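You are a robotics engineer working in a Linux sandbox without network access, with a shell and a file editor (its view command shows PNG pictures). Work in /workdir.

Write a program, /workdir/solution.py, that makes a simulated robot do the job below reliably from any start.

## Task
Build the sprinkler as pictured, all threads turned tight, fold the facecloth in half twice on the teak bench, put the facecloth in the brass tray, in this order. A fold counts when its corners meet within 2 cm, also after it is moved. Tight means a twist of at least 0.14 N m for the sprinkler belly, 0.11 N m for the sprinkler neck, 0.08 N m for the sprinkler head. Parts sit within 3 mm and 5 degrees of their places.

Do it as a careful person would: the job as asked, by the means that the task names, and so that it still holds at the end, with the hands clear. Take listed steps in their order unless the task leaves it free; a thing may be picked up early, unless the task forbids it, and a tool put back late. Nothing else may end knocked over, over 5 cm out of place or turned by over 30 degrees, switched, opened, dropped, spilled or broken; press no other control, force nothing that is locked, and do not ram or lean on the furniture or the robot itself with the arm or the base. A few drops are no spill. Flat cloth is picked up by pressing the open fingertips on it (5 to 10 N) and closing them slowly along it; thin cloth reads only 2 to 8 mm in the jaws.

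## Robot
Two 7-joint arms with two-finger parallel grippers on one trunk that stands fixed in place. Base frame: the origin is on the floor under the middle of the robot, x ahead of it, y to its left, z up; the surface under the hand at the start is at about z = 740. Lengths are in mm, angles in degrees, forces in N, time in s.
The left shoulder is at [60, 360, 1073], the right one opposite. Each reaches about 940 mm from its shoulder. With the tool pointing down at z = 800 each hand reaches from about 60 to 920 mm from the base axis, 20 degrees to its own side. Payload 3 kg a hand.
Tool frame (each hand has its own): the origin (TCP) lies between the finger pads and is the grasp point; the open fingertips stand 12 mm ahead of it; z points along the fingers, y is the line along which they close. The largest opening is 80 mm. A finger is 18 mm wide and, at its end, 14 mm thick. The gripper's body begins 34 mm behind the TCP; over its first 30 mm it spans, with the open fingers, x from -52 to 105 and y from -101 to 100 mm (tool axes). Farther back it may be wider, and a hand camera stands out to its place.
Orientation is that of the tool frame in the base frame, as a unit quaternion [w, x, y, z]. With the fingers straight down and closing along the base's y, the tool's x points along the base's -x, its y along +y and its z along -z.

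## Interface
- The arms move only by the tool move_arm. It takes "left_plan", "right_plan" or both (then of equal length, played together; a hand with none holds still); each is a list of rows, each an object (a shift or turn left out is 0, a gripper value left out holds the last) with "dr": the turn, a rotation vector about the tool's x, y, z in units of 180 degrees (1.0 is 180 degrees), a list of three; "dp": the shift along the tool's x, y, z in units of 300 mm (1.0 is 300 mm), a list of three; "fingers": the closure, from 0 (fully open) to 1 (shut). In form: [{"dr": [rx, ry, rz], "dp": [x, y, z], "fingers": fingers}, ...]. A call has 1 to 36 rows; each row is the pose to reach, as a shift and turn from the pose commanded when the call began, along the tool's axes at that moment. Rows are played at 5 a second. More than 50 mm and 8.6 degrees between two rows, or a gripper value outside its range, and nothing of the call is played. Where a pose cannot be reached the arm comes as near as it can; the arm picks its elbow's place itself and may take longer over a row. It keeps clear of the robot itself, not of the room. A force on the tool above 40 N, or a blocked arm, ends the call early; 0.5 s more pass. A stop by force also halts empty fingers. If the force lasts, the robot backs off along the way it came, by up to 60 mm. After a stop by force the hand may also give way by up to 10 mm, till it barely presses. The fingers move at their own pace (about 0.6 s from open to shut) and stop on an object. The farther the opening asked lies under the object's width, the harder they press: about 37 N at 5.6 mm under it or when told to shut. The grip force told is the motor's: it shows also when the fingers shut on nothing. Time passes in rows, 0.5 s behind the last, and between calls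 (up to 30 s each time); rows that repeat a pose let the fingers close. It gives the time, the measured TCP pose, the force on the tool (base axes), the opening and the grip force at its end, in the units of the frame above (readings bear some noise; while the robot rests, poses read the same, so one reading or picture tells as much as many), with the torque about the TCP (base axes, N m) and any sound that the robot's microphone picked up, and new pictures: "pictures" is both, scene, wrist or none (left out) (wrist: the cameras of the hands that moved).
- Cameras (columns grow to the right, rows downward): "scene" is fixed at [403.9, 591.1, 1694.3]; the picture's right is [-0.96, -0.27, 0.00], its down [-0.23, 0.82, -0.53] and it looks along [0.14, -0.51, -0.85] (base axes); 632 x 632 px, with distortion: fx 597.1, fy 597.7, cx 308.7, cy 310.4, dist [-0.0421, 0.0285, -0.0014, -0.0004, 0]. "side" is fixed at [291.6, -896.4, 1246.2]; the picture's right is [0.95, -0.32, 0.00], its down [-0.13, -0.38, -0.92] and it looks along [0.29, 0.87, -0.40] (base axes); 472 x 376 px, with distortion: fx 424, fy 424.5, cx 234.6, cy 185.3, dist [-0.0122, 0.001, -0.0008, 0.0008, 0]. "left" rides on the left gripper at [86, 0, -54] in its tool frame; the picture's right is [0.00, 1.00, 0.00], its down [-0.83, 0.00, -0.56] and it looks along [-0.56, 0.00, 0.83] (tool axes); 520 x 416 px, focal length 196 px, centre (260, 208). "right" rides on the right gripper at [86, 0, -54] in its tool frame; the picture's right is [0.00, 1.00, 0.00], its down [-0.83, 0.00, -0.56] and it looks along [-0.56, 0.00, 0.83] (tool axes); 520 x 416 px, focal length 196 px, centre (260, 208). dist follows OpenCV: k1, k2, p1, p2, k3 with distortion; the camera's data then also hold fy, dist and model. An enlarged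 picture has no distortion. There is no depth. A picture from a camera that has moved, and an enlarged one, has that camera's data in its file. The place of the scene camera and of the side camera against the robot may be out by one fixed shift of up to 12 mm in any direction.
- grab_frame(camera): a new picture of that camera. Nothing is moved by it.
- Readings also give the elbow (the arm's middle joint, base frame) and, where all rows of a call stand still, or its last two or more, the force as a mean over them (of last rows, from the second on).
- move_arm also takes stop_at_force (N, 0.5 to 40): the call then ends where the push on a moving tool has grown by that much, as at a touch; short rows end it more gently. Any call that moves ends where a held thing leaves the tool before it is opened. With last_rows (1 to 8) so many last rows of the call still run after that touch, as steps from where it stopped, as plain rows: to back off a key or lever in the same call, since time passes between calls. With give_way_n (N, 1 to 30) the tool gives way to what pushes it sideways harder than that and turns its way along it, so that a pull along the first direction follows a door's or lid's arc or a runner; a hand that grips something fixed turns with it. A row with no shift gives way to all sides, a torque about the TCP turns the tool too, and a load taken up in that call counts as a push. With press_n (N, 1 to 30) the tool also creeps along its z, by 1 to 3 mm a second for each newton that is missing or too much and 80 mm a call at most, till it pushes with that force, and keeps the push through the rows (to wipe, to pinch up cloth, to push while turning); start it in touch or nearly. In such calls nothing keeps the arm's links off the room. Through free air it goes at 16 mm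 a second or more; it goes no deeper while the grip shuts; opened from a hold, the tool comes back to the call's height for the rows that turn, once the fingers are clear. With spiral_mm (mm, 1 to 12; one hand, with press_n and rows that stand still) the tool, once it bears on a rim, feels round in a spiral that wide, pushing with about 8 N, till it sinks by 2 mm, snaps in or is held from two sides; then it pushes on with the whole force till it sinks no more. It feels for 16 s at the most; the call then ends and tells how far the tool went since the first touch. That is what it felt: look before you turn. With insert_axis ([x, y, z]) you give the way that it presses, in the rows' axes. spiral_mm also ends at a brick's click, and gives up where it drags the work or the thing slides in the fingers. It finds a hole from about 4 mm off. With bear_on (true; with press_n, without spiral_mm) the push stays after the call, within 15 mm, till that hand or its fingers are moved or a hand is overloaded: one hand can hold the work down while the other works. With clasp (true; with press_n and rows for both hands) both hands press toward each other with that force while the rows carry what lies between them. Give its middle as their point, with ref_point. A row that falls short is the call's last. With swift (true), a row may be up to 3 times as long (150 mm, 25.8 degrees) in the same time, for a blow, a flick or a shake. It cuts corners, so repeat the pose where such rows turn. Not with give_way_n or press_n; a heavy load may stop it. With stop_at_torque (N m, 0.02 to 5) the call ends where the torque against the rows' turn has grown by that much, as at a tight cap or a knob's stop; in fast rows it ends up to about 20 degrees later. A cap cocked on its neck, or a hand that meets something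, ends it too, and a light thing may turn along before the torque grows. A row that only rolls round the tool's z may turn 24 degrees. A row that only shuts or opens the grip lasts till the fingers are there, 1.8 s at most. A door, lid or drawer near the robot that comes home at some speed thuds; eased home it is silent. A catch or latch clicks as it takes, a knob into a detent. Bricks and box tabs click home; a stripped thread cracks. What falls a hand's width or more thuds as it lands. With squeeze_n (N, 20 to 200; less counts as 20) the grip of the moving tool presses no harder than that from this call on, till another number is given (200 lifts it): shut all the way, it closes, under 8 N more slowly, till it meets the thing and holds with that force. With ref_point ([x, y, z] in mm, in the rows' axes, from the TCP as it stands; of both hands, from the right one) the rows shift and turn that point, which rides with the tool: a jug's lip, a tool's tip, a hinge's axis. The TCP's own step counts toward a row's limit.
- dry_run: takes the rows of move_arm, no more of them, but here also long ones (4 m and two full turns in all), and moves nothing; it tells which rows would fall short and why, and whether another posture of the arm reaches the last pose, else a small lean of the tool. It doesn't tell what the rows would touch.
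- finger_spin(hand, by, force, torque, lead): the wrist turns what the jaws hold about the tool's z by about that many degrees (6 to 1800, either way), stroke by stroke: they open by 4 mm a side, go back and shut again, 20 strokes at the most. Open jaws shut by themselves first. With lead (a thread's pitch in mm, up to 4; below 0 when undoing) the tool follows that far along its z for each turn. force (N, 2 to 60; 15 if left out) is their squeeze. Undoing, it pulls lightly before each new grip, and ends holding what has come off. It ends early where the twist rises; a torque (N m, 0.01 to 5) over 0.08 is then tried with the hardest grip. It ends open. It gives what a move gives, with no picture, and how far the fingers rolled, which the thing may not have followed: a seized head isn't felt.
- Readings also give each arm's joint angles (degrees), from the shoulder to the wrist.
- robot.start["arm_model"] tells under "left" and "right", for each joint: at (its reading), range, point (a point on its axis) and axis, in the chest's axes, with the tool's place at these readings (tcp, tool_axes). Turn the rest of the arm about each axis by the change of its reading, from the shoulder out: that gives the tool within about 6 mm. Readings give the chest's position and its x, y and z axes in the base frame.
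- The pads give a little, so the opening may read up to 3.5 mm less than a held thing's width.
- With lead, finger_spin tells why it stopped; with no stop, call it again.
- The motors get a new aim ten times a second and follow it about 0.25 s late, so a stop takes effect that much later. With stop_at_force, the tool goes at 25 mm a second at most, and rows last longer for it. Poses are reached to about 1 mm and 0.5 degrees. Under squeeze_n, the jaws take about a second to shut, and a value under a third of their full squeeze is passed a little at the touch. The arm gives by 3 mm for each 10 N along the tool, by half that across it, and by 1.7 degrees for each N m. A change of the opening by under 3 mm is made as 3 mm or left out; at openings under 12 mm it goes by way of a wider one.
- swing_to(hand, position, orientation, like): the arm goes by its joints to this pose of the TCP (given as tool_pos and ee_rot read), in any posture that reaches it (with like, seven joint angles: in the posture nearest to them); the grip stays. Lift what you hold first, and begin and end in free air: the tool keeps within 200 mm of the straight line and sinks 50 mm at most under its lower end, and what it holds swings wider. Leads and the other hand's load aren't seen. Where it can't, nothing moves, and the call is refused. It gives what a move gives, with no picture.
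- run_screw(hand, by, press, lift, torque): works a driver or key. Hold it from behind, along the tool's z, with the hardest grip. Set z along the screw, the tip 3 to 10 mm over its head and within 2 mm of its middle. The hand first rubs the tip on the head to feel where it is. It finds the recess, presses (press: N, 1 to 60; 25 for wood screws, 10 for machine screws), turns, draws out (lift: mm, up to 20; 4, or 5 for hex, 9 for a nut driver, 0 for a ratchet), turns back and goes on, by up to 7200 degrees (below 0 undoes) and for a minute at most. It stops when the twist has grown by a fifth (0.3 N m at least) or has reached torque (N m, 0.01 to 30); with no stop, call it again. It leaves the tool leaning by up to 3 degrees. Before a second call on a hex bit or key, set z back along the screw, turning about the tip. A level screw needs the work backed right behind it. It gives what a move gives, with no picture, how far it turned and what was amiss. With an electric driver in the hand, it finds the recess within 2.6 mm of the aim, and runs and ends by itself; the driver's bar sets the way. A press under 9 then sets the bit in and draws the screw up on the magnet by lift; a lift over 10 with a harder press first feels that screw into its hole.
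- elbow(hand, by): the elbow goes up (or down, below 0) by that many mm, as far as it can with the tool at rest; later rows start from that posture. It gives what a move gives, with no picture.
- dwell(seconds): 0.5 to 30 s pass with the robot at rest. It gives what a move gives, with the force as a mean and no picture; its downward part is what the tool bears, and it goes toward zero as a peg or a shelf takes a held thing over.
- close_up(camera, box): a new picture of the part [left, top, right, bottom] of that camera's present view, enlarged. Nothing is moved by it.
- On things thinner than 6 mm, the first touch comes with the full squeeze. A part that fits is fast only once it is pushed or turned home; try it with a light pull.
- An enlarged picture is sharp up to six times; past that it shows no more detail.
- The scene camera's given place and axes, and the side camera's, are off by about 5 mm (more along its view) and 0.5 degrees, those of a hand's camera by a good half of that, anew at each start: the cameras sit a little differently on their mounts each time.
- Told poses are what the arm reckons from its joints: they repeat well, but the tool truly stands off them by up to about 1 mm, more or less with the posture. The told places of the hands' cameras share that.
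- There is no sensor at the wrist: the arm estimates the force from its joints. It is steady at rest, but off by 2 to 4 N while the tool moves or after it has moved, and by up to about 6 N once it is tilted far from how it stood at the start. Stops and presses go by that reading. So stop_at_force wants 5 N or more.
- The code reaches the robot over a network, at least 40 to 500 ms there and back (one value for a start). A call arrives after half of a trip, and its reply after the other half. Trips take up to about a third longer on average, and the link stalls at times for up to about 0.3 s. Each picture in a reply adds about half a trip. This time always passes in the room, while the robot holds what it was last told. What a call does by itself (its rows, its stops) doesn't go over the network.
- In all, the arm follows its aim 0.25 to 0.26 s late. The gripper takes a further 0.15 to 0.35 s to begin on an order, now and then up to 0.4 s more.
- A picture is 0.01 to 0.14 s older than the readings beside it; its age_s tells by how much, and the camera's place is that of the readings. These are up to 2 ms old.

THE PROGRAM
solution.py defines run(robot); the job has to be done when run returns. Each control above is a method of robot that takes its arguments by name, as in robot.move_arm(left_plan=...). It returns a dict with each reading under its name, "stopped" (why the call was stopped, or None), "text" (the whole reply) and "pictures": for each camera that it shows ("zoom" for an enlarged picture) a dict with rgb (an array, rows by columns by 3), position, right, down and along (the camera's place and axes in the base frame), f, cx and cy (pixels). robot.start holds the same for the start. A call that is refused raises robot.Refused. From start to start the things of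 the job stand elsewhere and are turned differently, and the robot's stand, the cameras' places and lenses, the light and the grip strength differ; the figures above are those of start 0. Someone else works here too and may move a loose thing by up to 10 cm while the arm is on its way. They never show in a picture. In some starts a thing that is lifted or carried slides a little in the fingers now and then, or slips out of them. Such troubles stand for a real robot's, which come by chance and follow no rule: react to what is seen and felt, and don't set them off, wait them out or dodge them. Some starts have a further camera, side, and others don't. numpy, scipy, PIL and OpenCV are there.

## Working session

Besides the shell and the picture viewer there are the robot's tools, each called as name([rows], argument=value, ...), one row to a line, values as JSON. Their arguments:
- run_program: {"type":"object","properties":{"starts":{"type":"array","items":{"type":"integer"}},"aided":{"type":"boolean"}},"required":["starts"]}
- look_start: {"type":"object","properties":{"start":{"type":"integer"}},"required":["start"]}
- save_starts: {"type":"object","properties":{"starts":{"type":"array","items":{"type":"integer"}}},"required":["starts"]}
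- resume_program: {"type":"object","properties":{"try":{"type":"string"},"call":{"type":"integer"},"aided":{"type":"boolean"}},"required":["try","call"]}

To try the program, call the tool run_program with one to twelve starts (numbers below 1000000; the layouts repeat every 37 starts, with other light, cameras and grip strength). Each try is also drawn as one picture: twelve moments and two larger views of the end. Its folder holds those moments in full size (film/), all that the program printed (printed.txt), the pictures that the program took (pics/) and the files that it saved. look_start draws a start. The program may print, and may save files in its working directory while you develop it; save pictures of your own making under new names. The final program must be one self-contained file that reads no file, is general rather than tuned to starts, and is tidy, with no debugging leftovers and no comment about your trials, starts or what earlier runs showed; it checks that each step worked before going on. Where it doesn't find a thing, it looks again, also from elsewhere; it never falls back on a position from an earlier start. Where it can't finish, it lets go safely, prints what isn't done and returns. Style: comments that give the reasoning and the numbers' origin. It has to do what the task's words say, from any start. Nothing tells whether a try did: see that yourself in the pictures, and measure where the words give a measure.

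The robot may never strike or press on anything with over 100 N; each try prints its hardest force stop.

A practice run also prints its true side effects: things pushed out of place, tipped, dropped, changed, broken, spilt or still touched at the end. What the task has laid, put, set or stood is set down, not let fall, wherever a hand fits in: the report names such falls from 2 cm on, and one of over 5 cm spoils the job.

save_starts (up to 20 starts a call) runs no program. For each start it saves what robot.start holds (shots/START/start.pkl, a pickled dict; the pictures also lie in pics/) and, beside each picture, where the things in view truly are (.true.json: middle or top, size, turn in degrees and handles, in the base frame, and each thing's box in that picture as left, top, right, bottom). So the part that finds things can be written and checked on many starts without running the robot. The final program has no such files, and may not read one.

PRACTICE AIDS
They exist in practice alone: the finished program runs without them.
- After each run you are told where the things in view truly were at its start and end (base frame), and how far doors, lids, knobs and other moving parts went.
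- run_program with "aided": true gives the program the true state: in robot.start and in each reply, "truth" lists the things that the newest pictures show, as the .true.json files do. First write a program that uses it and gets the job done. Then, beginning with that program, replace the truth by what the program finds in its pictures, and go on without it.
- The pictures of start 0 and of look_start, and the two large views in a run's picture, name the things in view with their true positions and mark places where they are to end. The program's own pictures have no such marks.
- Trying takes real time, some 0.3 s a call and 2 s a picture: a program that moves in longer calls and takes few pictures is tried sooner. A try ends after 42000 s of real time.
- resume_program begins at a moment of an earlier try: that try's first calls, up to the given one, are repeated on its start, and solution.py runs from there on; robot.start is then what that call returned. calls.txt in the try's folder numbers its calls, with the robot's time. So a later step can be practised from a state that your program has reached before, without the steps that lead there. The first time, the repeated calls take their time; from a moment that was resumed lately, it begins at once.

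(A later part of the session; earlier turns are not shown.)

run_program(starts=[28,5,10,11,23,35,25,3,24,9,4,16], aided=true)

```text
start 28: the program ran to its end; ended at 311 s after 128 calls; force stops 0; side effects: face towel is still touched; picture: runs/035_start28/film.png
truly, at the start (base frame, mm): sprinkler foot middle [608.0, 149.0, 769.0], turned -88.0 degrees; sieve thimble middle [441.0, 326.0, 752.0], turned 93.0 degrees; petal collar middle [500.0, 202.0, 755.0], turned 129.0 degrees; sprinkler belly middle [706.0, 241.0, 776.0], turned -84.0 degrees; sprinkler neck middle [602.0, 255.0, 761.0], turned 78.0 degrees; sprinkler head middle [527.0, 62.0, 753.0], turned 100.0 degrees; facecloth middle [663.0, -466.0, 762.0], its own corners [[642.0, -361.0, 770.0], [731.0, -375.0, 743.0], [721.0, -416.0, 749.0], [546.0, -491.0, 748.0]], 26% lying open; teak bench top [783.0, 78.0, 740.0], turned -90.0 degrees; towel tray top [603.0, -103.0, 744.0], turned -104.0 degrees; sprinkler board middle [586.0, 211.0, 745.0], turned -88.0 degrees; brass tray middle [603.0, -103.0, 749.0], turned -104.0 degrees; sprinkler leaflet middle [904.0, 132.0, 873.0], turned -94.0 degrees
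truly, at the end (base frame, mm): sprinkler foot middle [608.0, 149.0, 769.0], turned -88.0 degrees; sieve thimble middle [441.0, 326.0, 752.0], turned 93.0 degrees; petal collar middle [500.0, 202.0, 755.0], turned 129.0 degrees; sprinkler belly middle [706.0, 241.0, 776.0], turned -84.0 degrees; sprinkler neck middle [602.0, 255.0, 761.0], turned 78.0 degrees; sprinkler head middle [527.0, 62.0, 753.0], turned 100.0 degrees; facecloth middle [569.0, -403.0, 1126.0], its own corners [[662.0, -347.0, 1285.0], [577.0, -449.0, 1184.0], [529.0, -402.0, 921.0], [572.0, -437.0, 931.0]], 13% lying open; teak bench top [783.0, 78.0, 740.0], turned -90.0 degrees; towel tray top [603.0, -103.0, 744.0], turned -104.0 degrees; brass tray middle [603.0, -103.0, 749.0], turned -104.0 degrees; sprinkler board middle [586.0, 211.0, 745.0], turned -88.0 degrees
Facecloth: the pinch missed a layer
Facecloth: it did not hang by one corner
Facecloth: it did not hang by one corner

start 5: the program ran to its end; ended at 330 s after 150 calls; force stops 0; side effects: none; picture: runs/035_start5/film.png
truly, at the start (base frame, mm): sprinkler foot middle [505.0, 362.0, 769.0], turned -36.0 degrees; sieve thimble middle [390.0, 397.0, 762.0], turned -58.0 degrees; petal collar middle [365.0, 320.0, 755.0], turned 34.0 degrees; sprinkler belly middle [569.0, 269.0, 776.0], turned 14.0 degrees; sprinkler neck middle [384.0, 253.0, 761.0], turned 13.0 degrees; sprinkler head middle [302.0, 299.0, 763.0], turned -170.0 degrees; facecloth middle [597.0, -373.0, 760.0], its own corners [[558.0, -281.0, 775.0], [651.0, -269.0, 743.0], [641.0, -330.0, 765.0], [481.0, -411.0, 747.0]], 30% lying open; teak bench top [633.0, 178.0, 740.0], turned -90.0 degrees; towel tray top [452.0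, 57.0, 744.0], turned -87.0 degrees; sprinkler leaflet middle [764.0, 133.0, 873.0], turned -81.0 degrees; sprinkler board middle [438.0, 307.0, 745.0], turned -90.0 degrees; brass tray middle [452.0, 57.0, 749.0], turned -87.0 degrees
truly, at the end (base frame, mm): sprinkler foot middle [505.0, 362.0, 769.0], turned -36.0 degrees; sieve thimble middle [390.0, 397.0, 762.0], turned -58.0 degrees; petal collar middle [365.0, 320.0, 755.0], turned 34.0 degrees; sprinkler belly middle [569.0, 269.0, 776.0], turned 14.0 degrees; sprinkler neck middle [384.0, 253.0, 761.0], turned 13.0 degrees; sprinkler head middle [302.0, 299.0, 763.0], turned -170.0 degrees; facecloth middle [450.0, 69.0, 757.0], its own corners [[331.0, 100.0, 750.0], [346.0, 117.0, 763.0], [356.0, 100.0, 747.0], [344.0, 91.0, 747.0]], 28% lying open; teak bench top [633.0, 178.0, 740.0], turned -90.0 degrees; towel tray top [452.0, 57.0, 744.0], turned -87.0 degrees; brass tray middle [452.0, 57.0, 749.0], turned -87.0 degrees; sprinkler board middle [438.0, 307.0, 745.0], turned -90.0 degrees; sprinkler leaflet middle [764.0, 133.0, 873.0], turned -81.0 degrees

start 10: the program ran to its end; ended at 249 s after 114 calls; force stops 0; side effects: face towel is still touched; picture: runs/035_start10/film.png
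truly, at the start (base frame, mm): sprinkler foot middle [508.0, 195.0, 769.0], turned -90.0 degrees; sieve thimble middle [374.0, 358.0, 762.0], turned 14.0 degrees; petal collar middle [423.0, 178.0, 755.0], turned 12.0 degrees; sprinkler belly middle [605.0, 258.0, 776.0], turned 52.0 degrees; sprinkler neck middle [510.0, 294.0, 761.0], turned -36.0 degrees; sprinkler head middle [374.0, 280.0, 763.0], turned -147.0 degrees; facecloth middle [660.0, -343.0, 761.0], its own corners [[595.0, -261.0, 769.0], [679.0, -233.0, 743.0], [692.0, -277.0, 746.0], [563.0, -405.0, 745.0]], 27% lying open; teak bench top [683.0, 128.0, 740.0], turned -90.0 degrees; towel tray top [525.0, -38.0, 744.0], turned -89.0 degrees; sprinkler board middle [488.0, 257.0, 745.0], turned -90.0 degrees; brass tray middle [525.0, -38.0, 749.0], turned -89.0 degrees; sprinkler leaflet middle [797.0, 40.0, 873.0], turned -95.0 degrees
truly, at the end (base frame, mm): sprinkler foot middle [508.0, 195.0, 769.0], turned -90.0 degrees; sieve thimble middle [374.0, 358.0, 762.0], turned 14.0 degrees; petal collar middle [423.0, 178.0, 755.0], turned 12.0 degrees; sprinkler belly middle [605.0, 258.0, 776.0], turned 52.0 degrees; sprinkler neck middle [510.0, 294.0, 761.0], turned -36.0 degrees; sprinkler head middle [374.0, 280.0, 763.0], turned -147.0 degrees; facecloth middle [457.0, -276.0, 754.0], its own corners [[406.0, -184.0, 743.0], [407.0, -189.0, 750.0], [430.0, -203.0, 743.0], [395.0, -205.0, 742.0]], 24% lying open; teak bench top [683.0, 128.0, 740.0], turned -90.0 degrees; towel tray top [525.0, -38.0, 744.0], turned -89.0 degrees; brass tray middle [525.0, -38.0, 749.0], turned -89.0 degrees; sprinkler board middle [488.0, 257.0, 745.0], turned -90.0 degrees
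carry: the pinch missed a layer

start 11: the program ran to its end; ended at 333 s after 143 calls; force stops 0; side effects: none; picture: runs/035_start11/film.png
truly, at the start (base frame, mm): sprinkler foot middle [416.0, 247.0, 769.0], turned 89.0 degrees; sieve thimble middle [275.0, 377.0, 749.0], turned 77.0 degrees; petal collar middle [345.0, 300.0, 755.0], turned 78.0 degrees; sprinkler belly middle [560.0, 372.0, 776.0], turned 62.0 degrees; sprinkler neck middle [486.0, 349.0, 761.0], turned 49.0 degrees; sprinkler head middle [248.0, 256.0, 753.0], turned -29.0 degrees; facecloth middle [504.0, -325.0, 761.0], its own corners [[499.0, -218.0, 770.0], [587.0, -252.0, 743.0], [562.0, -296.0, 749.0], [380.0, -331.0, 747.0]], 26% lying open; teak bench top [633.0, 178.0, 740.0], turned -90.0 degrees; towel tray top [452.0, -3.0, 744.0], turned -86.0 degrees; sprinkler board middle [438.0, 307.0, 745.0], turned -90.0 degrees; sprinkler leaflet middle [791.0, 184.0, 873.0], turned -91.0 degrees; brass tray middle [452.0, -3.0, 749.0], turned -86.0 degrees
truly, at the end (base frame, mm): sprinkler foot middle [416.0, 247.0, 769.0], turned 89.0 degrees; sieve thimble middle [275.0, 377.0, 749.0], turned 77.0 degrees; petal collar middle [345.0, 300.0, 755.0], turned 78.0 degrees; sprinkler belly middle [560.0, 372.0, 776.0], turned 62.0 degrees; sprinkler neck middle [486.0, 349.0, 761.0], turned 49.0 degrees; sprinkler head middle [248.0, 256.0, 753.0], turned -29.0 degrees; facecloth middle [457.0, 15.0, 758.0], its own corners [[348.0, 37.0, 747.0], [358.0, 45.0, 771.0], [366.0, 52.0, 747.0], [359.0, 42.0, 747.0]], 26% lying open; teak bench top [633.0, 178.0, 740.0], turned -90.0 degrees; towel tray top [452.0, -3.0, 744.0], turned -86.0 degrees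; brass tray middle [452.0, -3.0, 749.0], turned -86.0 degrees; sprinkler board middle [438.0, 307.0, 745.0], turned -90.0 degrees; sprinkler leaflet middle [791.0, 184.0, 873.0], turned -91.0 degrees

start 23: the program ran to its end; ended at 291 s after 145 calls; force stops 0; side effects: none; picture: runs/035_start23/film.png
truly, at the start (base frame, mm): sprinkler foot middle [429.0, 280.0, 769.0], turned 86.0 degrees; sieve thimble middle [283.0, 267.0, 749.0], turned -78.0 degrees; petal collar middle [375.0, 349.0, 755.0], turned -92.0 degrees; sprinkler belly middle [530.0, 311.0, 776.0], turned -92.0 degrees; sprinkler neck middle [407.0, 398.0, 761.0], turned -53.0 degrees; sprinkler head middle [310.0, 507.0, 753.0], turned -9.0 degrees; facecloth middle [564.0, -273.0, 761.0], its own corners [[520.0, -177.0, 775.0], [616.0, -169.0, 743.0], [592.0, -229.0, 766.0], [452.0, -315.0, 747.0]], 29% lying open; teak bench top [633.0, 228.0, 740.0], turned -90.0 degrees; towel tray top [411.0, 95.0, 744.0], turned -89.0 degrees; sprinkler board middle [445.0, 356.0, 745.0], turned -89.0 degrees; brass tray middle [411.0, 95.0, 749.0], turned -89.0 degrees; sprinkler leaflet middle [757.0, 225.0, 873.0], turned -90.0 degrees
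truly, at the end (base frame, mm): sprinkler foot middle [429.0, 280.0, 769.0], turned 86.0 degrees; sieve thimble middle [283.0, 267.0, 749.0], turned -78.0 degrees; petal collar middle [375.0, 349.0, 755.0], turned -92.0 degrees; sprinkler belly middle [530.0, 311.0, 776.0], turned -92.0 degrees; sprinkler neck middle [407.0, 398.0, 761.0], turned -53.0 degrees; sprinkler head middle [310.0, 507.0, 753.0], turned -9.0 degrees; facecloth middle [426.0, 91.0, 758.0], its own corners [[342.0, 152.0, 750.0], [344.0, 158.0, 783.0], [359.0, 138.0, 747.0], [369.0, 132.0, 758.0]], 26% lying open; teak bench top [633.0, 228.0, 740.0], turned -90.0 degrees; towel tray top [411.0, 95.0, 744.0], turned -89.0 degrees; brass tray middle [411.0, 95.0, 749.0], turned -89.0 degrees; sprinkler board middle [445.0, 356.0, 745.0], turned -89.0 degrees; sprinkler leaflet middle [757.0, 225.0, 873.0], turned -90.0 degrees

start 35: the program ran to its end; ended at 332 s after 149 calls; force stops 0; side effects: none; picture: runs/035_start35/film.png
truly, at the start (base frame, mm): sprinkler foot middle [517.0, 328.0, 769.0], turned 78.0 degrees; sieve thimble middle [376.0, 404.0, 749.0], turned -92.0 degrees; petal collar middle [401.0, 474.0, 751.0], turned 124.0 degrees; sprinkler belly middle [641.0, 440.0, 776.0], turned 64.0 degrees; sprinkler neck middle [656.0, 350.0, 761.0], turned 32.0 degrees; sprinkler head middle [542.0, 511.0, 753.0], turned -156.0 degrees; facecloth middle [706.0, -310.0, 762.0], its own corners [[689.0, -210.0, 770.0], [774.0, -217.0, 743.0], [768.0, -267.0, 745.0], [584.0, -333.0, 749.0]], 27% lying open; teak bench top [733.0, 228.0, 740.0], turned -90.0 degrees; towel tray top [529.0, 85.0, 744.0], turned -83.0 degrees; sprinkler board middle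 [538.0, 357.0, 745.0], turned -90.0 degrees; brass tray middle [529.0, 85.0, 749.0], turned -83.0 degrees; sprinkler leaflet middle [846.0, 201.0, 873.0], turned -85.0 degrees
truly, at the end (base frame, mm): sprinkler foot middle [517.0, 328.0, 769.0], turned 78.0 degrees; sieve thimble middle [376.0, 404.0, 749.0], turned -92.0 degrees; petal collar middle [401.0, 474.0, 751.0], turned 124.0 degrees; sprinkler belly middle [641.0, 440.0, 776.0], turned 64.0 degrees; sprinkler neck middle [656.0, 350.0, 761.0], turned 32.0 degrees; sprinkler head middle [542.0, 511.0, 753.0], turned -156.0 degrees; facecloth middle [539.0, 89.0, 759.0], its own corners [[440.0, 133.0, 747.0], [439.0, 134.0, 753.0], [486.0, 133.0, 747.0], [468.0, 118.0, 751.0]], 25% lying open; teak bench top [733.0, 228.0, 740.0], turned -90.0 degrees; towel tray top [529.0, 85.0, 744.0], turned -83.0 degrees; brass tray middle [529.0, 85.0, 749.0], turned -83.0 degrees; sprinkler board middle [538.0, 357.0, 745.0], turned -90.0 degrees; sprinkler leaflet middle [846.0, 201.0, 873.0], turned -85.0 degrees

start 25: the program ran to its end; ended at 311 s after 150 calls; force stops 0; side effects: none; picture: runs/035_start25/film.png
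truly, at the start (base frame, mm): sprinkler foot middle [484.0, 198.0, 769.0], turned -126.0 degrees; sieve thimble middle [329.0, 326.0, 762.0], turned -64.0 degrees; petal collar middle [319.0, 159.0, 755.0], turned 60.0 degrees; sprinkler belly middle [508.0, 325.0, 786.0], turned -86.0 degrees; sprinkler neck middle [432.0, 328.0, 761.0], turned -98.0 degrees; sprinkler head middle [343.0, 236.0, 763.0], turned -142.0 degrees; facecloth middle [603.0, -352.0, 760.0], its own corners [[580.0, -253.0, 772.0], [670.0, -261.0, 743.0], [661.0, -296.0, 749.0], [484.0, -370.0, 751.0]], 28% lying open; teak bench top [633.0, 128.0, 740.0], turned -90.0 degrees; towel tray top [448.0, -40.0, 744.0], turned -74.0 degrees; sprinkler leaflet middle [780.0, 196.0, 873.0], turned -76.0 degrees; sprinkler board middle [412.0, 263.0, 745.0], turned -86.0 degrees; brass tray middle [448.0, -40.0, 749.0], turned -74.0 degrees
truly, at the end (base frame, mm): sprinkler foot middle [484.0, 198.0, 769.0], turned -126.0 degrees; sieve thimble middle [329.0, 326.0, 762.0], turned -64.0 degrees; petal collar middle [319.0, 159.0, 755.0], turned 60.0 degrees; sprinkler belly middle [508.0, 325.0, 786.0], turned -86.0 degrees; sprinkler neck middle [432.0, 328.0, 761.0], turned -98.0 degrees; sprinkler head middle [343.0, 236.0, 763.0], turned -142.0 degrees; facecloth middle [437.0, -38.0, 758.0], its own corners [[322.0, -34.0, 753.0], [335.0, -23.0, 769.0], [344.0, -19.0, 747.0], [329.0, -39.0, 747.0]], 26% lying open; teak bench top [633.0, 128.0, 740.0], turned -90.0 degrees; towel tray top [448.0, -40.0, 744.0], turned -74.0 degrees; brass tray middle [448.0, -40.0, 749.0], turned -74.0 degrees; sprinkler board middle [412.0, 263.0, 745.0], turned -86.0 degrees; sprinkler leaflet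 middle [780.0, 196.0, 873.0], turned -76.0 degrees

start 3: the program ran to its end; ended at 606 s after 260 calls; force stops 0; side effects: none; picture: runs/035_start3/film.png
truly, at the start (base frame, mm): sprinkler foot middle [574.0, 222.0, 769.0], turned 83.0 degrees; sieve thimble middle [436.0, 353.0, 762.0], turned -24.0 degrees; petal collar middle [395.0, 175.0, 751.0], turned -55.0 degrees; sprinkler belly middle [660.0, 301.0, 776.0], turned -102.0 degrees; sprinkler neck middle [514.0, 320.0, 761.0], turned -154.0 degrees; sprinkler head middle [405.0, 266.0, 763.0], turned -143.0 degrees; facecloth middle [720.0, -393.0, 761.0], its own corners [[650.0, -307.0, 765.0], [737.0, -280.0, 743.0], [749.0, -327.0, 748.0], [624.0, -464.0, 745.0]], 27% lying open; teak bench top [733.0, 128.0, 740.0], turned -90.0 degrees; towel tray top [544.0, -35.0, 744.0], turned -72.0 degrees; sprinkler board middle [550.0, 270.0, 745.0], turned -89.0 degrees; brass tray middle [544.0, -35.0, 749.0], turned -72.0 degrees; sprinkler leaflet middle [862.0, 198.0, 873.0], turned -86.0 degrees
truly, at the end (base frame, mm): sprinkler foot middle [574.0, 222.0, 769.0], turned 83.0 degrees; sieve thimble middle [436.0, 353.0, 762.0], turned -24.0 degrees; petal collar middle [395.0, 175.0, 751.0], turned -55.0 degrees; sprinkler belly middle [660.0, 301.0, 776.0], turned -102.0 degrees; sprinkler neck middle [514.0, 320.0, 761.0], turned -154.0 degrees; sprinkler head middle [405.0, 266.0, 763.0], turned -143.0 degrees; facecloth middle [531.0, -46.0, 759.0], its own corners [[423.0, -25.0, 754.0], [433.0, -9.0, 773.0], [433.0, -10.0, 747.0], [430.0, -34.0, 747.0]], 26% lying open; teak bench top [733.0, 128.0, 740.0], turned -90.0 degrees; towel tray top [544.0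, -35.0, 744.0], turned -72.0 degrees; brass tray middle [544.0, -35.0, 749.0], turned -72.0 degrees; sprinkler board middle [550.0, 270.0, 745.0], turned -89.0 degrees; sprinkler leaflet middle [862.0, 198.0, 873.0], turned -86.0 degrees
Facecloth: the pinch missed a layer
Facecloth: it did not hang by one corner

start 24: the program ran to its end; ended at 296 s after 151 calls; force stops 0; side effects: none; picture: runs/035_start24/film.png
truly, at the start (base frame, mm): sprinkler foot middle [603.0, 161.0, 769.0], turned -86.0 degrees; sieve thimble middle [473.0, 315.0, 762.0], turned 81.0 degrees; petal collar middle [520.0, 194.0, 755.0], turned -91.0 degrees; sprinkler belly middle [699.0, 233.0, 776.0], turned 47.0 degrees; sprinkler neck middle [575.0, 251.0, 761.0], turned 111.0 degrees; sprinkler head middle [452.0, 208.0, 763.0], turned 163.0 degrees; facecloth middle [718.0, -418.0, 760.0], its own corners [[652.0, -339.0, 772.0], [733.0, -302.0, 743.0], [764.0, -351.0, 743.0], [622.0, -501.0, 749.0]], 29% lying open; teak bench top [783.0, 78.0, 740.0], turned -90.0 degrees; towel tray top [585.0, -97.0, 744.0], turned -110.0 degrees; sprinkler board middle [579.0, 222.0, 745.0], turned -86.0 degrees; sprinkler leaflet middle [929.0, 87.0, 873.0], turned -89.0 degrees; brass tray middle [585.0, -97.0, 749.0], turned -110.0 degrees
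truly, at the end (base frame, mm): sprinkler foot middle [603.0, 161.0, 769.0], turned -86.0 degrees; sieve thimble middle [473.0, 315.0, 762.0], turned 81.0 degrees; petal collar middle [520.0, 194.0, 755.0], turned -91.0 degrees; sprinkler belly middle [699.0, 233.0, 776.0], turned 47.0 degrees; sprinkler neck middle [575.0, 251.0, 761.0], turned 111.0 degrees; sprinkler head middle [452.0, 208.0, 763.0], turned 163.0 degrees; facecloth middle [576.0, -94.0, 759.0], its own corners [[493.0, -14.0, 751.0], [511.0, -6.0, 765.0], [548.0, -29.0, 747.0], [498.0, -23.0, 747.0]], 26% lying open; teak bench top [783.0, 78.0, 740.0], turned -90.0 degrees; towel tray top [585.0, -97.0, 744.0], turned -110.0 degrees; brass tray middle [585.0, -97.0, 749.0], turned -110.0 degrees; sprinkler board middle [579.0, 222.0, 745.0], turned -86.0 degrees; sprinkler leaflet middle [929.0, 87.0, 873.0], turned -89.0 degrees

start 9: the program ran to its end; ended at 203 s after 88 calls; force stops 0; side effects: face towel is still touched; picture: runs/035_start9/film.png
truly, at the start (base frame, mm): sprinkler foot middle [577.0, 184.0, 769.0], turned -15.0 degrees; sieve thimble middle [527.0, 280.0, 762.0], turned -18.0 degrees; petal collar middle [434.0, 223.0, 752.0], turned 155.0 degrees; sprinkler belly middle [697.0, 212.0, 776.0], turned -81.0 degrees; sprinkler neck middle [696.0, 153.0, 761.0], turned -38.0 degrees; sprinkler head middle [427.0, 300.0, 753.0], turned -108.0 degrees; facecloth middle [730.0, -378.0, 760.0], its own corners [[729.0, -265.0, 765.0], [814.0, -305.0, 743.0], [790.0, -355.0, 748.0], [614.0, -367.0, 748.0]], 28% lying open; teak bench top [783.0, 78.0, 740.0], turned -90.0 degrees; towel tray top [619.0, -31.0, 744.0], turned -90.0 degrees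; sprinkler board middle [588.0, 207.0, 745.0], turned -90.0 degrees; brass tray middle [619.0, -31.0, 749.0], turned -90.0 degrees; sprinkler leaflet middle [941.0, 63.0, 873.0], turned -105.0 degrees
truly, at the end (base frame, mm): sprinkler foot middle [577.0, 184.0, 769.0], turned -15.0 degrees; sieve thimble middle [527.0, 280.0, 762.0], turned -18.0 degrees; petal collar middle [434.0, 223.0, 752.0], turned 155.0 degrees; sprinkler belly middle [697.0, 212.0, 776.0], turned -81.0 degrees; sprinkler neck middle [696.0, 153.0, 761.0], turned -38.0 degrees; sprinkler head middle [427.0, 300.0, 753.0], turned -108.0 degrees; facecloth middle [597.0, -414.0, 1276.0], its own corners [[629.0, -450.0, 1331.0], [699.0, -431.0, 1304.0], [573.0, -410.0, 1273.0], [554.0, -446.0, 1112.0]], 14% lying open; teak bench top [783.0, 78.0, 740.0], turned -90.0 degrees; towel tray top [619.0, -31.0, 744.0], turned -90.0 degrees; brass tray middle [619.0, -31.0, 749.0], turned -90.0 degrees; sprinkler board middle [588.0, 207.0, 745.0], turned -90.0 degrees; sprinkler leaflet middle [941.0, 63.0, 873.0], turned -105.0 degrees
Facecloth: the left hand did not catch the corner alone
Facecloth: it did not hang by one corner
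Facecloth: it did not hang by one corner

start 4: the program ran to its end; ended at 212 s after 100 calls; force stops 0; side effects: none; picture: runs/035_start4/film.png
truly, at the start (base frame, mm): sprinkler foot middle [492.0, 117.0, 769.0], turned -73.0 degrees; sieve thimble middle [352.0, 147.0, 752.0], turned -178.0 degrees; petal collar middle [316.0, 86.0, 745.0], turned -83.0 degrees; sprinkler belly middle [499.0, 199.0, 776.0], turned -107.0 degrees; sprinkler neck middle [566.0, 136.0, 761.0], turned 146.0 degrees; sprinkler head middle [383.0, 317.0, 755.0], turned 179.0 degrees; facecloth middle [583.0, -523.0, 760.0], its own corners [[561.0, -424.0, 773.0], [649.0, -425.0, 743.0], [645.0, -484.0, 747.0], [464.0, -555.0, 746.0]], 29% lying open; teak bench top [683.0, 28.0, 740.0], turned -90.0 degrees; towel tray top [462.0, -83.0, 744.0], turned -91.0 degrees; sprinkler board middle [509.0, 153.0, 745.0], turned -89.0 degrees; brass tray middle [462.0, -83.0, 749.0], turned -91.0 degrees; sprinkler leaflet middle [817.0, 83.0, 873.0], turned -84.0 degrees
truly, at the end (base frame, mm): sprinkler foot middle [492.0, 117.0, 769.0], turned -73.0 degrees; sieve thimble middle [352.0, 147.0, 752.0], turned -178.0 degrees; petal collar middle [316.0, 86.0, 745.0], turned -83.0 degrees; sprinkler belly middle [499.0, 199.0, 776.0], turned -107.0 degrees; sprinkler neck middle [566.0, 136.0, 761.0], turned 146.0 degrees; sprinkler head middle [383.0, 317.0, 755.0], turned 179.0 degrees; facecloth middle [438.0, -373.0, 753.0], its own corners [[356.0, -282.0, 752.0], [369.0, -284.0, 760.0], [372.0, -284.0, 743.0], [366.0, -293.0, 748.0]], 27% lying open; teak bench top [683.0, 28.0, 740.0], turned -90.0 degrees; towel tray top [462.0, -83.0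, 744.0], turned -91.0 degrees; brass tray middle [462.0, -83.0, 749.0], turned -91.0 degrees; sprinkler board middle [509.0, 153.0, 745.0], turned -89.0 degrees; sprinkler leaflet middle [817.0, 83.0, 873.0], turned -84.0 degrees
carry: there was no clear way

start 16: the program ran to its end; ended at 336 s after 151 calls; force stops 0; side effects: none; picture: runs/035_start16/film.png
truly, at the start (base frame, mm): sprinkler foot middle [445.0, 194.0, 769.0], turned -90.0 degrees; sieve thimble middle [354.0, 310.0, 762.0], turned -123.0 degrees; petal collar middle [349.0, 164.0, 755.0], turned -148.0 degrees; sprinkler belly middle [471.0, 320.0, 776.0], turned 66.0 degrees; sprinkler neck middle [515.0, 213.0, 765.0], turned -154.0 degrees; sprinkler head middle [278.0, 408.0, 753.0], turned 52.0 degrees; facecloth middle [566.0, -425.0, 760.0], its own corners [[510.0, -325.0, 763.0], [603.0, -316.0, 743.0], [597.0, -358.0, 751.0], [468.0, -459.0, 743.0]], 28% lying open; teak bench top [633.0, 128.0, 740.0], turned -90.0 degrees; towel tray top [457.0, -3.0, 744.0], turned -95.0 degrees; sprinkler leaflet middle [772.0, 159.0, 873.0], turned -100.0 degrees; brass tray middle [457.0, -3.0, 749.0], turned -95.0 degrees; sprinkler board middle [424.0, 256.0, 745.0], turned -90.0 degrees
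truly, at the end (base frame, mm): sprinkler foot middle [445.0, 194.0, 769.0], turned -90.0 degrees; sieve thimble middle [354.0, 310.0, 762.0], turned -123.0 degrees; petal collar middle [349.0, 164.0, 755.0], turned -148.0 degrees; sprinkler belly middle [471.0, 320.0, 776.0], turned 66.0 degrees; sprinkler neck middle [515.0, 213.0, 765.0], turned -154.0 degrees; sprinkler head middle [278.0, 408.0, 753.0], turned 52.0 degrees; facecloth middle [459.0, 2.0, 763.0], its own corners [[390.0, 56.0, 764.0], [368.0, 52.0, 803.0], [522.0, -33.0, 747.0], [396.0, 41.0, 748.0]], 25% lying open; teak bench top [633.0, 128.0, 740.0], turned -90.0 degrees; towel tray top [457.0, -3.0, 744.0], turned -95.0 degrees; brass tray middle [457.0, -3.0, 749.0], turned -95.0 degrees; sprinkler board middle [424.0, 256.0, 745.0], turned -90.0 degrees; sprinkler leaflet middle [772.0, 159.0, 873.0], turned -100.0 degrees
```

```bash
cd /workdir && cat ef.py && for s in 5 11 25 10 ; do echo "== $s"; grep -E "pinched|Facecloth|carry|V |T (placed|piece|lifted|down)" runs/035_start$s/log.txt | cut -c1-200; done
```

```text
def probe(tag,o):
    if tag in('tail','piece','facing') and 'facecloth' in SPY.truth: C=np.array(SPY.truth['facecloth']['own_corners'],float)
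    else:
        try: C=true_corners('','left' if tag=='turned' else 'right')
        except KeyError: return
    if tag in('facing','turned'): k=norm(C-o[:3]).argmin(); log('   T catch',k,(C[k]-o[:3]).round()); return
    d=spatial.distance.squareform(spatial.distance.pdist(C[:,:2])); t=SPY.truth['facecloth']
    log('   T',tag,((C-o.start)@o.axes.T).round(),'e1',d[0,1].round(),d[2,3].round(),'max',d.max().round(),'open',t['lies_open'],'top',t['top_z']-BENCH)
def dev_folder(R):
    A=Arms(R); E=Eyes(A); T=dict(R.truth)
    if 'leaflet' not in T: T['leaflet']=dict(centre=[T['board']['centre'][0]+400,T['board']['centre'][1],0],yaw=-90)
    room=true_room(A,T); foot=room.parts['foot']=stack_at(np.array(T['foot']['centre']),0)
    views=[]; spot=at_height(foot.centre+[-60,150,0],1040); b=bearing(foot.centre-spot)
    for d in (-25,25):
        A.move('left',pose_at(spot,b+d)); views.append(E.closer('left',foot.envelope(18)))
    m=np.zeros(6); align(views,foot,(0,0,0,0),(12,8,6,4,3,2,1.5,1,0.7,0.7),m); E.mount['left']=m
    log('mount left',m[:3],np.degrees(m[3:]),edge_support(views,foot))
    return Folder(A,E,room)
def attempts(F,n,rest=lambda F,strip:F.put_in_tray(F.fold_across(strip))):
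    for F.attempt in range(n):
        try:
            F.let_go()
            if not F.calibrated: F.calibrate()
            strip=F.fold_lengthwise(F.lay_out(F.catch_corner(F.hang_by_corner())))
            rest(F,strip); return
        except Mishap as m: print('Facecloth:',m)
def more_views(F,edge):
    A=F.arms
    for al in ([30,edge.length-30] if edge.length>300 else [30]):
        p=pose_at(edge.at(al,25,110),edge.yaw+90,10)
        if A.glide({'right':[leaned('right',p)]}): F.eyes.closer('right',edge.at([al-70,al+70],[[-40],[90]]).reshape(-1,3))
== 5
   0 #1 V {'across': 30, 'beyond': 43, 'height': 36, 'aside': -4} [50 22 7 10 1 6.5 14]
  37 #19   pinched right 15 w 5.6 5.8
 119 #65   pinched left 16.5 w 5.6 5.9
 130 #69   pinched right 16.5 w 4.2 31.2
 165 #81    T piece [[389 6 11] [397 4 3] [0 2 3] [-3 7 13]] e1 9 6 max 400 open 0.52 top 25
 181 #90   pinched right 16.4 w 8.4 21.4
 181 #91    T pinched [[383 -3 30] [374 11 18] [19 -2 3] [16 3 11]] e1 17 6 max 367 open 0.49 top 39
 190 #94    T placed [[47 -10 53] [46 7 38] [19 -2 3] [14 -2 9]] e1 17 5 max 34 open 0.26 top 61
 200 #98    T piece [[-1 -9 10] [13 -4 20] [19 -2 3] [13 -2 8]] e1 14 5 max 21 open 0.28 top 32
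 202 #100 V [70 46 0 10 0 3 30] {'across': 40, 'above': 4}
 213 #105   pinched right 25.5 w 18.8 29.4
 218 #107    T lifted [[136 3 195] [136 13 211] [153 8 198] [150 8 199]] e1 9 3 max 19 open 0.1 top 238
 225 #109    T down [[40 1 9] [40 11 26] [57 7 13] [54 7 14]] e1 10 3 max 18 open 0.23 top 53
 248 #113    T piece [[30 0 4] [22 4 27] [41 8 7] [36 8 12]] e1 9 4 max 19 open 0.25 top 47
 250 #115 V [60 27 12 10 1 3 30] {'across': 40, 'above': 6}
 262 #120   pinched right 24.1 w 14.8 27.7
 267 #122    T lifted [[186 17 232] [182 17 274] [191 25 233] [191 24 240]] e1 4 1 max 13 open 0.1 top 277
 274 #124    T down [[29 15 22] [24 14 63] [34 24 23] [34 23 29]] e1 5 1 max 14 open 0.22 top 66
 280 #128    T piece [[-39 31 7] [-19 20 22] [-17 36 3] [-27 42 5]] e1 23 11 max 23 open 0.27 top 40
 282 #130 V [70 46 0 10 0 3 30] {'across': 40, 'above': 16}
 305 #139   pinched right 24.8 w 18.2 27.2
 310 #141    T lifted [[136 24 192] [160 5 256] [153 22 200] [151 31 197]] e1 31 9 max 31 open 0.09 top 256
 322 #144    T down [[41 22 22] [63 4 86] [56 21 29] [54 29 27]] e1 28 8 max 28 open 0.22 top 86
 328 #148    T piece [[-15 25 10] [1 9 23] [10 26 7] [-2 35 7]] e1 23 15 max 26 open 0.28 top 42
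== 11
   0 #1 V {'across': 30, 'beyond': 43, 'height': 36, 'aside': -4} [50 22 7 10 1 6.5 14]
  39 #19   pinched right 15.6 w 5.3 8
 123 #59   pinched left 15.8 w 5.3 8.1
 134 #63   pinched right 16.1 w 4.2 33.6
 162 #75    T piece [[388 6 11] [395 3 4] [-1 2 3] [-3 7 13]] e1 8 6 max 398 open 0.52 top 24
 178 #84   pinched right 18.3 w 8 32.5
 178 #85    T pinched [[381 -2 31] [383 12 3] [17 -4 3] [14 1 12]] e1 14 6 max 369 open 0.49 top 41
 186 #87    T placed [[51 -7 48] [57 7 22] [17 -4 3] [12 -3 8]] e1 15 5 max 46 open 0.25 top 58
 194 #91    T piece [[-0 -10 12] [18 -7 24] [19 -5 3] [13 -3 8]] e1 18 6 max 19 open 0.27 top 34
 196 #93 V [60 27 12 10 1 3 30] {'across': 40, 'above': 6}
 208 #98   pinched right 22.9 w 14.2 29.6
 213 #100    T lifted [[183 10 244] [202 11 265] [179 10 233] [190 22 248]] e1 20 17 max 24 open 0.09 top 265
 220 #102    T down [[25 10 37] [46 11 57] [25 9 18] [33 22 40]] e1 22 15 max 22 open 0.23 top 57
 232 #106    T piece [[-6 9 18] [18 5 32] [16 2 3] [5 13 18]] e1 25 14 max 25 open 0.26 top 43
 234 #108 V [70 46 0 10 0 3 30] {'across': 40, 'above': 16}
 247 #113   pinched right 27.4 w 16.5 32.3
 251 #115    T lifted [[146 20 193] [149 13 248] [149 14 193] [148 24 197]] e1 7 10 max 11 open 0.11 top 248
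 258 #117    T down [[52 17 20] [54 12 76] [55 12 21] [55 21 24]] e1 6 9 max 9 open 0.21 top 76
 281 #121    T piece [[-3 26 9] [9 22 40] [10 21 3] [6 27 12]] e1 12 8 max 14 open 0.25 top 49
 283 #123 V [60 27 12 10 0 3 30] {'across': 40, 'above': 6}
 306 #132   pinched right 24.1 w 16 31.1
 311 #134    T lifted [[155 33 222] [150 25 270] [156 19 221] [156 27 223]] e1 9 9 max 14 open 0.1 top 270
 324 #137    T down [[31 32 21] [27 22 70] [33 17 19] [33 26 22]] e1 11 9 max 15 open 0.23 top 70
 330 #141    T piece [[-0 26 7] [10 19 31] [19 12 7] [11 22 7]] e1 13 12 max 23 open 0.26 top 39
== 25
   0 #1 V {'across': 30, 'beyond': 58, 'height': 36, 'aside': -9} [50 22 7 10 0 6.5 14]
  32 #19   pinched right 15.6 w 4 35.4
 113 #65   pinched left 16.5 w 5 9.7
 123 #69   pinched right 15.8 w 4 35.1
 155 #81    T piece [[386 12 13] [397 6 7] [-1 3 3] [-0 5 9]] e1 12 2 max 398 open 0.52 top 26
 171 #90   pinched right 17.2 w 8.2 23.6
 171 #91    T pinched [[390 -1 31] [392 6 3] [19 -4 3] [21 -3 9]] e1 7 1 max 373 open 0.5 top 36
 179 #94    T placed [[62 -12 51] [72 -1 25] [17 -4 3] [18 -3 9]] e1 15 1 max 55 open 0.27 top 65
 186 #98    T piece [[16 -13 16] [26 -9 26] [17 -4 3] [17 -4 9]] e1 11 0 max 11 open 0.27 top 36
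 188 #100 V [60 27 12 10 0 3 30] {'across': 40, 'above': 6}
 200 #105   pinched right 21.7 w 18.2 30.2
 205 #107    T lifted [[140 4 228] [151 11 267] [150 9 216] [149 11 224]] e1 13 1 max 13 open 0.1 top 267
 212 #109    T down [[23 4 29] [33 11 67] [32 8 15] [31 9 24]] e1 12 1 max 12 open 0.24 top 67
 220 #113    T piece [[-12 5 15] [-3 10 25] [-8 12 3] [-9 14 8]] e1 11 2 max 11 open 0.27 top 34
 221 #115 V [70 46 0 10 0 3 30] {'across': 40, 'above': 4}
 234 #120   pinched right 24.6 w 19.1 27.3
 238 #122    T lifted [[128 3 191] [133 8 211] [137 6 165] [138 11 183]] e1 7 4 max 12 open 0.1 top 234
 245 #124    T down [[36 3 14] [43 8 33] [61 3 3] [44 9 5]] e1 8 18 max 25 open 0.22 top 56
 252 #128    T piece [[12 8 9] [19 6 35] [59 3 3] [39 10 3]] e1 8 21 max 48 open 0.24 top 44
 254 #130 V [60 27 12 10 1 3 30] {'across': 40, 'above': 6}
 275 #139   pinched right 25.5 w 16.2 33.8
 279 #141    T lifted [[181 24 222] [183 20 269] [181 17 216] [182 30 221]] e1 5 13 max 13 open 0.1 top 269
 292 #144    T down [[29 23 24] [30 22 70] [30 18 16] [30 30 23]] e1 1 13 max 13 open 0.21 top 71
 309 #148    T piece [[-22 34 13] [-7 27 29] [3 25 7] [-17 41 7]] e1 17 25 max 27 open 0.26 top 48
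== 10
   0 #1 V {'across': 30, 'beyond': 58, 'height': 36, 'aside': -9} [50 22 7 10 0 6.5 14]
  39 #19   pinched right 16 w 5.9 6
 122 #59   pinched left 15.9 w 4.4 7.2
 133 #63   pinched right 16.8 w 4.1 42
 162 #75    T piece [[383 11 12] [397 7 3] [1 4 3] [-3 16 16]] e1 14 12 max 400 open 0.52 top 24
 184 #84   pinched right 17.4 w 7 18.5
 184 #85    T pinched [[389 -7 22] [405 6 10] [29 -4 3] [25 7 16]] e1 21 11 max 380 open 0.5 top 30
 194 #88    T placed [[52 -15 39] [74 -1 33] [29 -4 3] [24 6 12]] e1 26 11 max 50 open 0.28 top 63
 200 #92    T piece [[28 -18 14] [36 -13 28] [29 -4 3] [24 5 9]] e1 10 11 max 23 open 0.28 top 36
 203 #94 V [60 27 12 10 1 3 30] {'across': 40, 'above': 6}
 215 #99   pinched right 22.6 w 17 42.3
 220 #101    T lifted [[175 4 232] [187 8 271] [187 12 223] [186 22 222]] e1 12 10 max 21 open 0.1 top 272
 227 #103    T down [[21 4 24] [26 7 59] [33 11 14] [31 22 14]] e1 6 11 max 21 open 0.24 top 59
 236 #107    T piece [[1 3 21] [8 6 37] [23 14 3] [1 26 8]] e1 8 25 max 25 open 0.26 top 41
 238 #109 V [70 46 0 10 0 3 30] {'across': 40, 'above': 16}
 248 #114   pinched right 25.4 w 49.2 1.3
 248 #114 PRINT carry: the pinch missed a layer
```

```bash
cd /workdir && for s in 28 23 35 3 24 9 4 16 ; do echo "== $s"; grep -E "pinched right|Facecloth|carry|V |T (piece)|length|hang |caught" runs/035_start$s/log.txt | cut -c6-170; done
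```

```text
== 28
#1 V {'across': 30, 'beyond': 58, 'height': 36, 'aside': -9} [50 22 7 10 0 6.5 14]
#19   pinched right 15.4 w 4 33.7
#24   length 475
#39   hang 6 [69 101 -355.9] 370 2.7
#46   caught 3
#63   pinched right 15.5 w 4.2 34.2
#75    T piece [[381 11 11] [385 3 3] [-4 20 3] [-10 1 24]] e1 9 20 max 394 open 0.52 top 25
#84   pinched right 16.8 w 28.3 0.9
#84 PRINT Facecloth: the pinch missed a layer
#97   pinched right 17.3 w 6.1 10.5
#106   length 385.5
#106 PRINT Facecloth: it did not hang by one corner
#119   pinched right 17.2 w 6.5 10.2
#128   length 396
#128 PRINT Facecloth: it did not hang by one corner
== 23
#1 V {'across': 30, 'beyond': 58, 'height': 36, 'aside': -9} [50 22 7 10 0 6.5 14]
#19   pinched right 15.7 w 4.1 20.6
#24   length 466.5
#39   hang 6 [-81 74 -366.6] 374 2.4
#49   caught 3.2
#66   pinched right 16.3 w 4.6 20.9
#78    T piece [[389 6 12] [396 5 3] [1 -1 3] [-2 4 11]] e1 7 6 max 398 open 0.52 top 25
#87   pinched right 17.2 w 8.1 20.8
#95    T piece [[16 -18 15] [27 -12 26] [27 -7 3] [23 -6 8]] e1 12 4 max 15 open 0.28 top 37
#97 V [70 46 0 10 0 3 30] {'across': 40, 'above': 16}
#102   pinched right 26.2 w 20.3 19.7
#110    T piece [[-0 12 8] [4 16 31] [38 15 3] [15 22 3]] e1 6 24 max 38 open 0.25 top 42
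#112 V [60 27 12 10 0 3 30] {'across': 40, 'above': 6}
#117   pinched right 23.8 w 14.8 18.3
#125    T piece [[-14 13 15] [6 8 39] [20 25 3] [22 27 15]] e1 20 3 max 38 open 0.26 top 43
#127 V [70 46 0 10 0 3 30] {'across': 40, 'above': 4}
#134   pinched right 24.1 w 17.7 18.8
#143    T piece [[34 14 10] [36 8 43] [51 28 7] [61 34 18]] e1 6 12 max 36 open 0.26 top 47
== 35
#1 V {'across': 30, 'beyond': 43, 'height': 36, 'aside': -4} [50 22 7 10 1 6.5 14]
#19   pinched right 15.5 w 6 4.1
#24   length 475
#39   hang 6 [57 104 -359.2] 374 4
#54   caught 2.6
#71   pinched right 16.4 w 3.8 36.9
#83    T piece [[378 7 11] [392 6 3] [-2 2 3] [-8 8 3]] e1 13 9 max 400 open 0.52 top 24
#92   pinched right 18.6 w 7 32.4
#99    T piece [[11 -14 10] [16 -5 27] [22 -5 3] [13 2 3]] e1 10 11 max 16 open 0.27 top 35
#101 V [70 46 0 10 0 3 30] {'across': 40, 'above': 16}
#106   pinched right 28.9 w 18 32.6
#114    T piece [[3 5 21] [2 9 35] [42 6 3] [29 17 3]] e1 4 17 max 40 open 0.25 top 52
#116 V [60 27 12 10 0 3 30] {'across': 40, 'above': 6}
#121   pinched right 22.2 w 14.4 33.2
#129    T piece [[-2 25 10] [-2 27 20] [42 24 3] [22 38 3]] e1 2 24 max 44 open 0.24 top 38
#131 V [70 46 0 10 0 3 30] {'across': 40, 'above': 4}
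#138   pinched right 26.4 w 18.5 34.7
#147    T piece [[19 16 7] [19 15 13] [65 21 7] [46 34 11]] e1 1 23 max 47 open 0.25 top 47
== 3
#1 V {'across': 30, 'beyond': 43, 'height': 36, 'aside': -4} [50 22 7 10 1 6.5 14]
#19   pinched right 16.4 w 4.3 20.9
#24   length 475
#45   hang 8 [102 95 -353.5] 366 3.6
#52   caught 2.8
#69   pinched right 17.9 w 7.1 5.1
#81    T piece [[389 20 11] [397 5 7] [-1 3 3] [0 13 12]] e1 17 9 max 398 open 0.52 top 28
#90   pinched right 19.8 w 6.5 16.8
#90 PRINT Facecloth: the pinch missed a layer
#104   pinched right 28.4 w 17.7 17.7
#113   length 319.5
#113 PRINT Facecloth: it did not hang by one corner
#126   pinched right 18.8 w 5 20.9
#131   length 423
#152   hang 8 [102 74 -360.5] 368 2.9
#162   caught 3.1
#179   pinched right 17.4 w 6.5 4.7
#191    T piece [[383 24 11] [383 6 10] [-1 21 3] [-8 0 21]] e1 17 22 max 391 open 0.51 top 27
#200   pinched right 17.8 w 8.4 11.2
#208    T piece [[5 -1 13] [12 -3 20] [12 0 3] [7 8 8]] e1 8 9 max 13 open 0.27 top 41
#210 V [60 27 12 10 0 3 30] {'across': 40, 'above': 6}
#215   pinched right 21.7 w 18.6 20.2
#223    T piece [[0 7 14] [11 4 20] [0 7 3] [-1 16 8]] e1 11 9 max 17 open 0.26 top 40
#225 V [70 46 0 10 0 3 30] {'across': 40, 'above': 4}
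#230   pinched right 25.2 w 16.7 21.1
#238    T piece [[29 10 8] [30 5 31] [55 -3 4] [45 18 3]] e1 5 23 max 29 open 0.25 top 49
#240 V [60 27 12 10 1 3 30] {'across': 40, 'above': 6}
#249   pinched right 25.6 w 18.6 18.5
#258    T piece [[-11 27 14] [4 15 33] [3 16 7] [-7 38 7]] e1 19 24 max 25 open 0.26 top 45
== 24
#1 V {'across': 30, 'beyond': 58, 'height': 36, 'aside': -9} [50 22 7 10 0 6.5 14]
#19   pinched right 15.9 w 4 25.6
#24   length 475
#45   hang 8 [102 86 -353.7] 364 3.6
#55   caught 3.2
#72   pinched right 16.5 w 4.4 24.8
#84    T piece [[389 7 10] [398 4 3] [-1 1 3] [-1 7 13]] e1 9 7 max 399 open 0.52 top 23
#93   pinched right 17.6 w 9.2 25.4
#101    T piece [[14 -16 13] [26 -14 26] [26 -8 3] [25 -7 9]] e1 13 1 max 15 open 0.28 top 35
#103 V [70 46 0 10 0 3 30] {'across': 40, 'above': 4}
#108   pinched right 26.4 w 20.4 23.8
#116    T piece [[11 10 15] [20 7 45] [55 14 3] [22 19 9]] e1 10 34 max 45 open 0.25 top 49
#118 V [60 27 12 10 1 3 30] {'across': 40, 'above': 6}
#123   pinched right 22.9 w 15.6 24.6
#131    T piece [[-26 34 8] [-14 23 35] [10 34 3] [-17 43 5]] e1 17 28 max 36 open 0.25 top 45
#133 V [70 46 0 10 0 3 30] {'across': 40, 'above': 16}
#140   pinched right 24.2 w 16.8 23.4
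#149    T piece [[-11 24 11] [3 11 25] [46 20 7] [-4 31 7]] e1 20 50 max 57 open 0.26 top 51
== 9
#1 V {'across': 30, 'beyond': 43, 'height': 36, 'aside': -4} [50 22 7 10 1 6.5 14]
#19   pinched right 13.8 w 4.6 13.3
#24   length 441
#33   hang 4 [27 113 -354.4] 372 3.3
#40   caught 0
#40 PRINT Facecloth: the left hand did not catch the corner alone
#54   pinched right 28.6 w 15.4 45.4
#63   length 294
#63 PRINT Facecloth: it did not hang by one corner
#79   pinched right 23.9 w 12 44
#88   length 222
#88 PRINT Facecloth: it did not hang by one corner
== 4
#1 V {'across': 30, 'beyond': 58, 'height': 36, 'aside': -9} [50 22 7 10 0 6.5 14]
#19   pinched right 15.2 w 4.8 11.8
#24   length 475
#45   hang 8 [102 95 -357.6] 370 4.3
#52   caught 2.8
#69   pinched right 16.5 w 5.2 11
#81    T piece [[386 9 13] [392 6 6] [-1 -0 3] [-6 12 9]] e1 7 14 max 398 open 0.52 top 27
#90   pinched right 16.9 w 8 25.4
#98    T piece [[12 -8 12] [25 -10 20] [28 -10 3] [24 -0 8]] e1 13 11 max 16 open 0.27 top 44
#100 V [60 27 12 10 1 3 30] {'across': 40, 'above': 6}
#100 PRINT carry: there was no clear way
== 16
#1 V {'across': 30, 'beyond': 43, 'height': 36, 'aside': -4} [50 22 7 10 1 6.5 14]
#19   pinched right 15.9 w 5.9 4.8
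#24   length 475
#45   hang 8 [96 101 -358] 372 3.9
#52   caught 2.9
#69   pinched right 16.1 w 4.4 28.3
#81    T piece [[386 9 12] [392 5 4] [-3 1 3] [-6 7 11]] e1 7 7 max 398 open 0.52 top 26
#90   pinched right 16.8 w 8.8 19.6
#98    T piece [[1 -10 13] [12 -4 20] [17 -5 3] [12 -4 8]] e1 13 5 max 17 open 0.27 top 33
#100 V [60 27 12 10 1 3 30] {'across': 40, 'above': 6}
#105   pinched right 26.2 w 12.8 23.7
#113    T piece [[-2 0 7] [12 1 19] [167 104 3] [5 7 3]] e1 14 189 max 198 open 0.26 top 58
#115 V [70 46 0 10 0 3 30] {'across': 40, 'above': 16}
#120   pinched right 27.4 w 14.5 28.4
#128    T piece [[43 1 3] [27 1 36] [176 82 3] [74 21 3]] e1 17 119 max 170 open 0.25 top 58
#130 V [60 27 12 10 0 3 30] {'across': 40, 'above': 6}
#140   pinched right 21.7 w 14.5 24.5
#149    T piece [[31 18 24] [10 24 63] [170 96 7] [38 33 8]] e1 22 146 max 176 open 0.25 top 71
```

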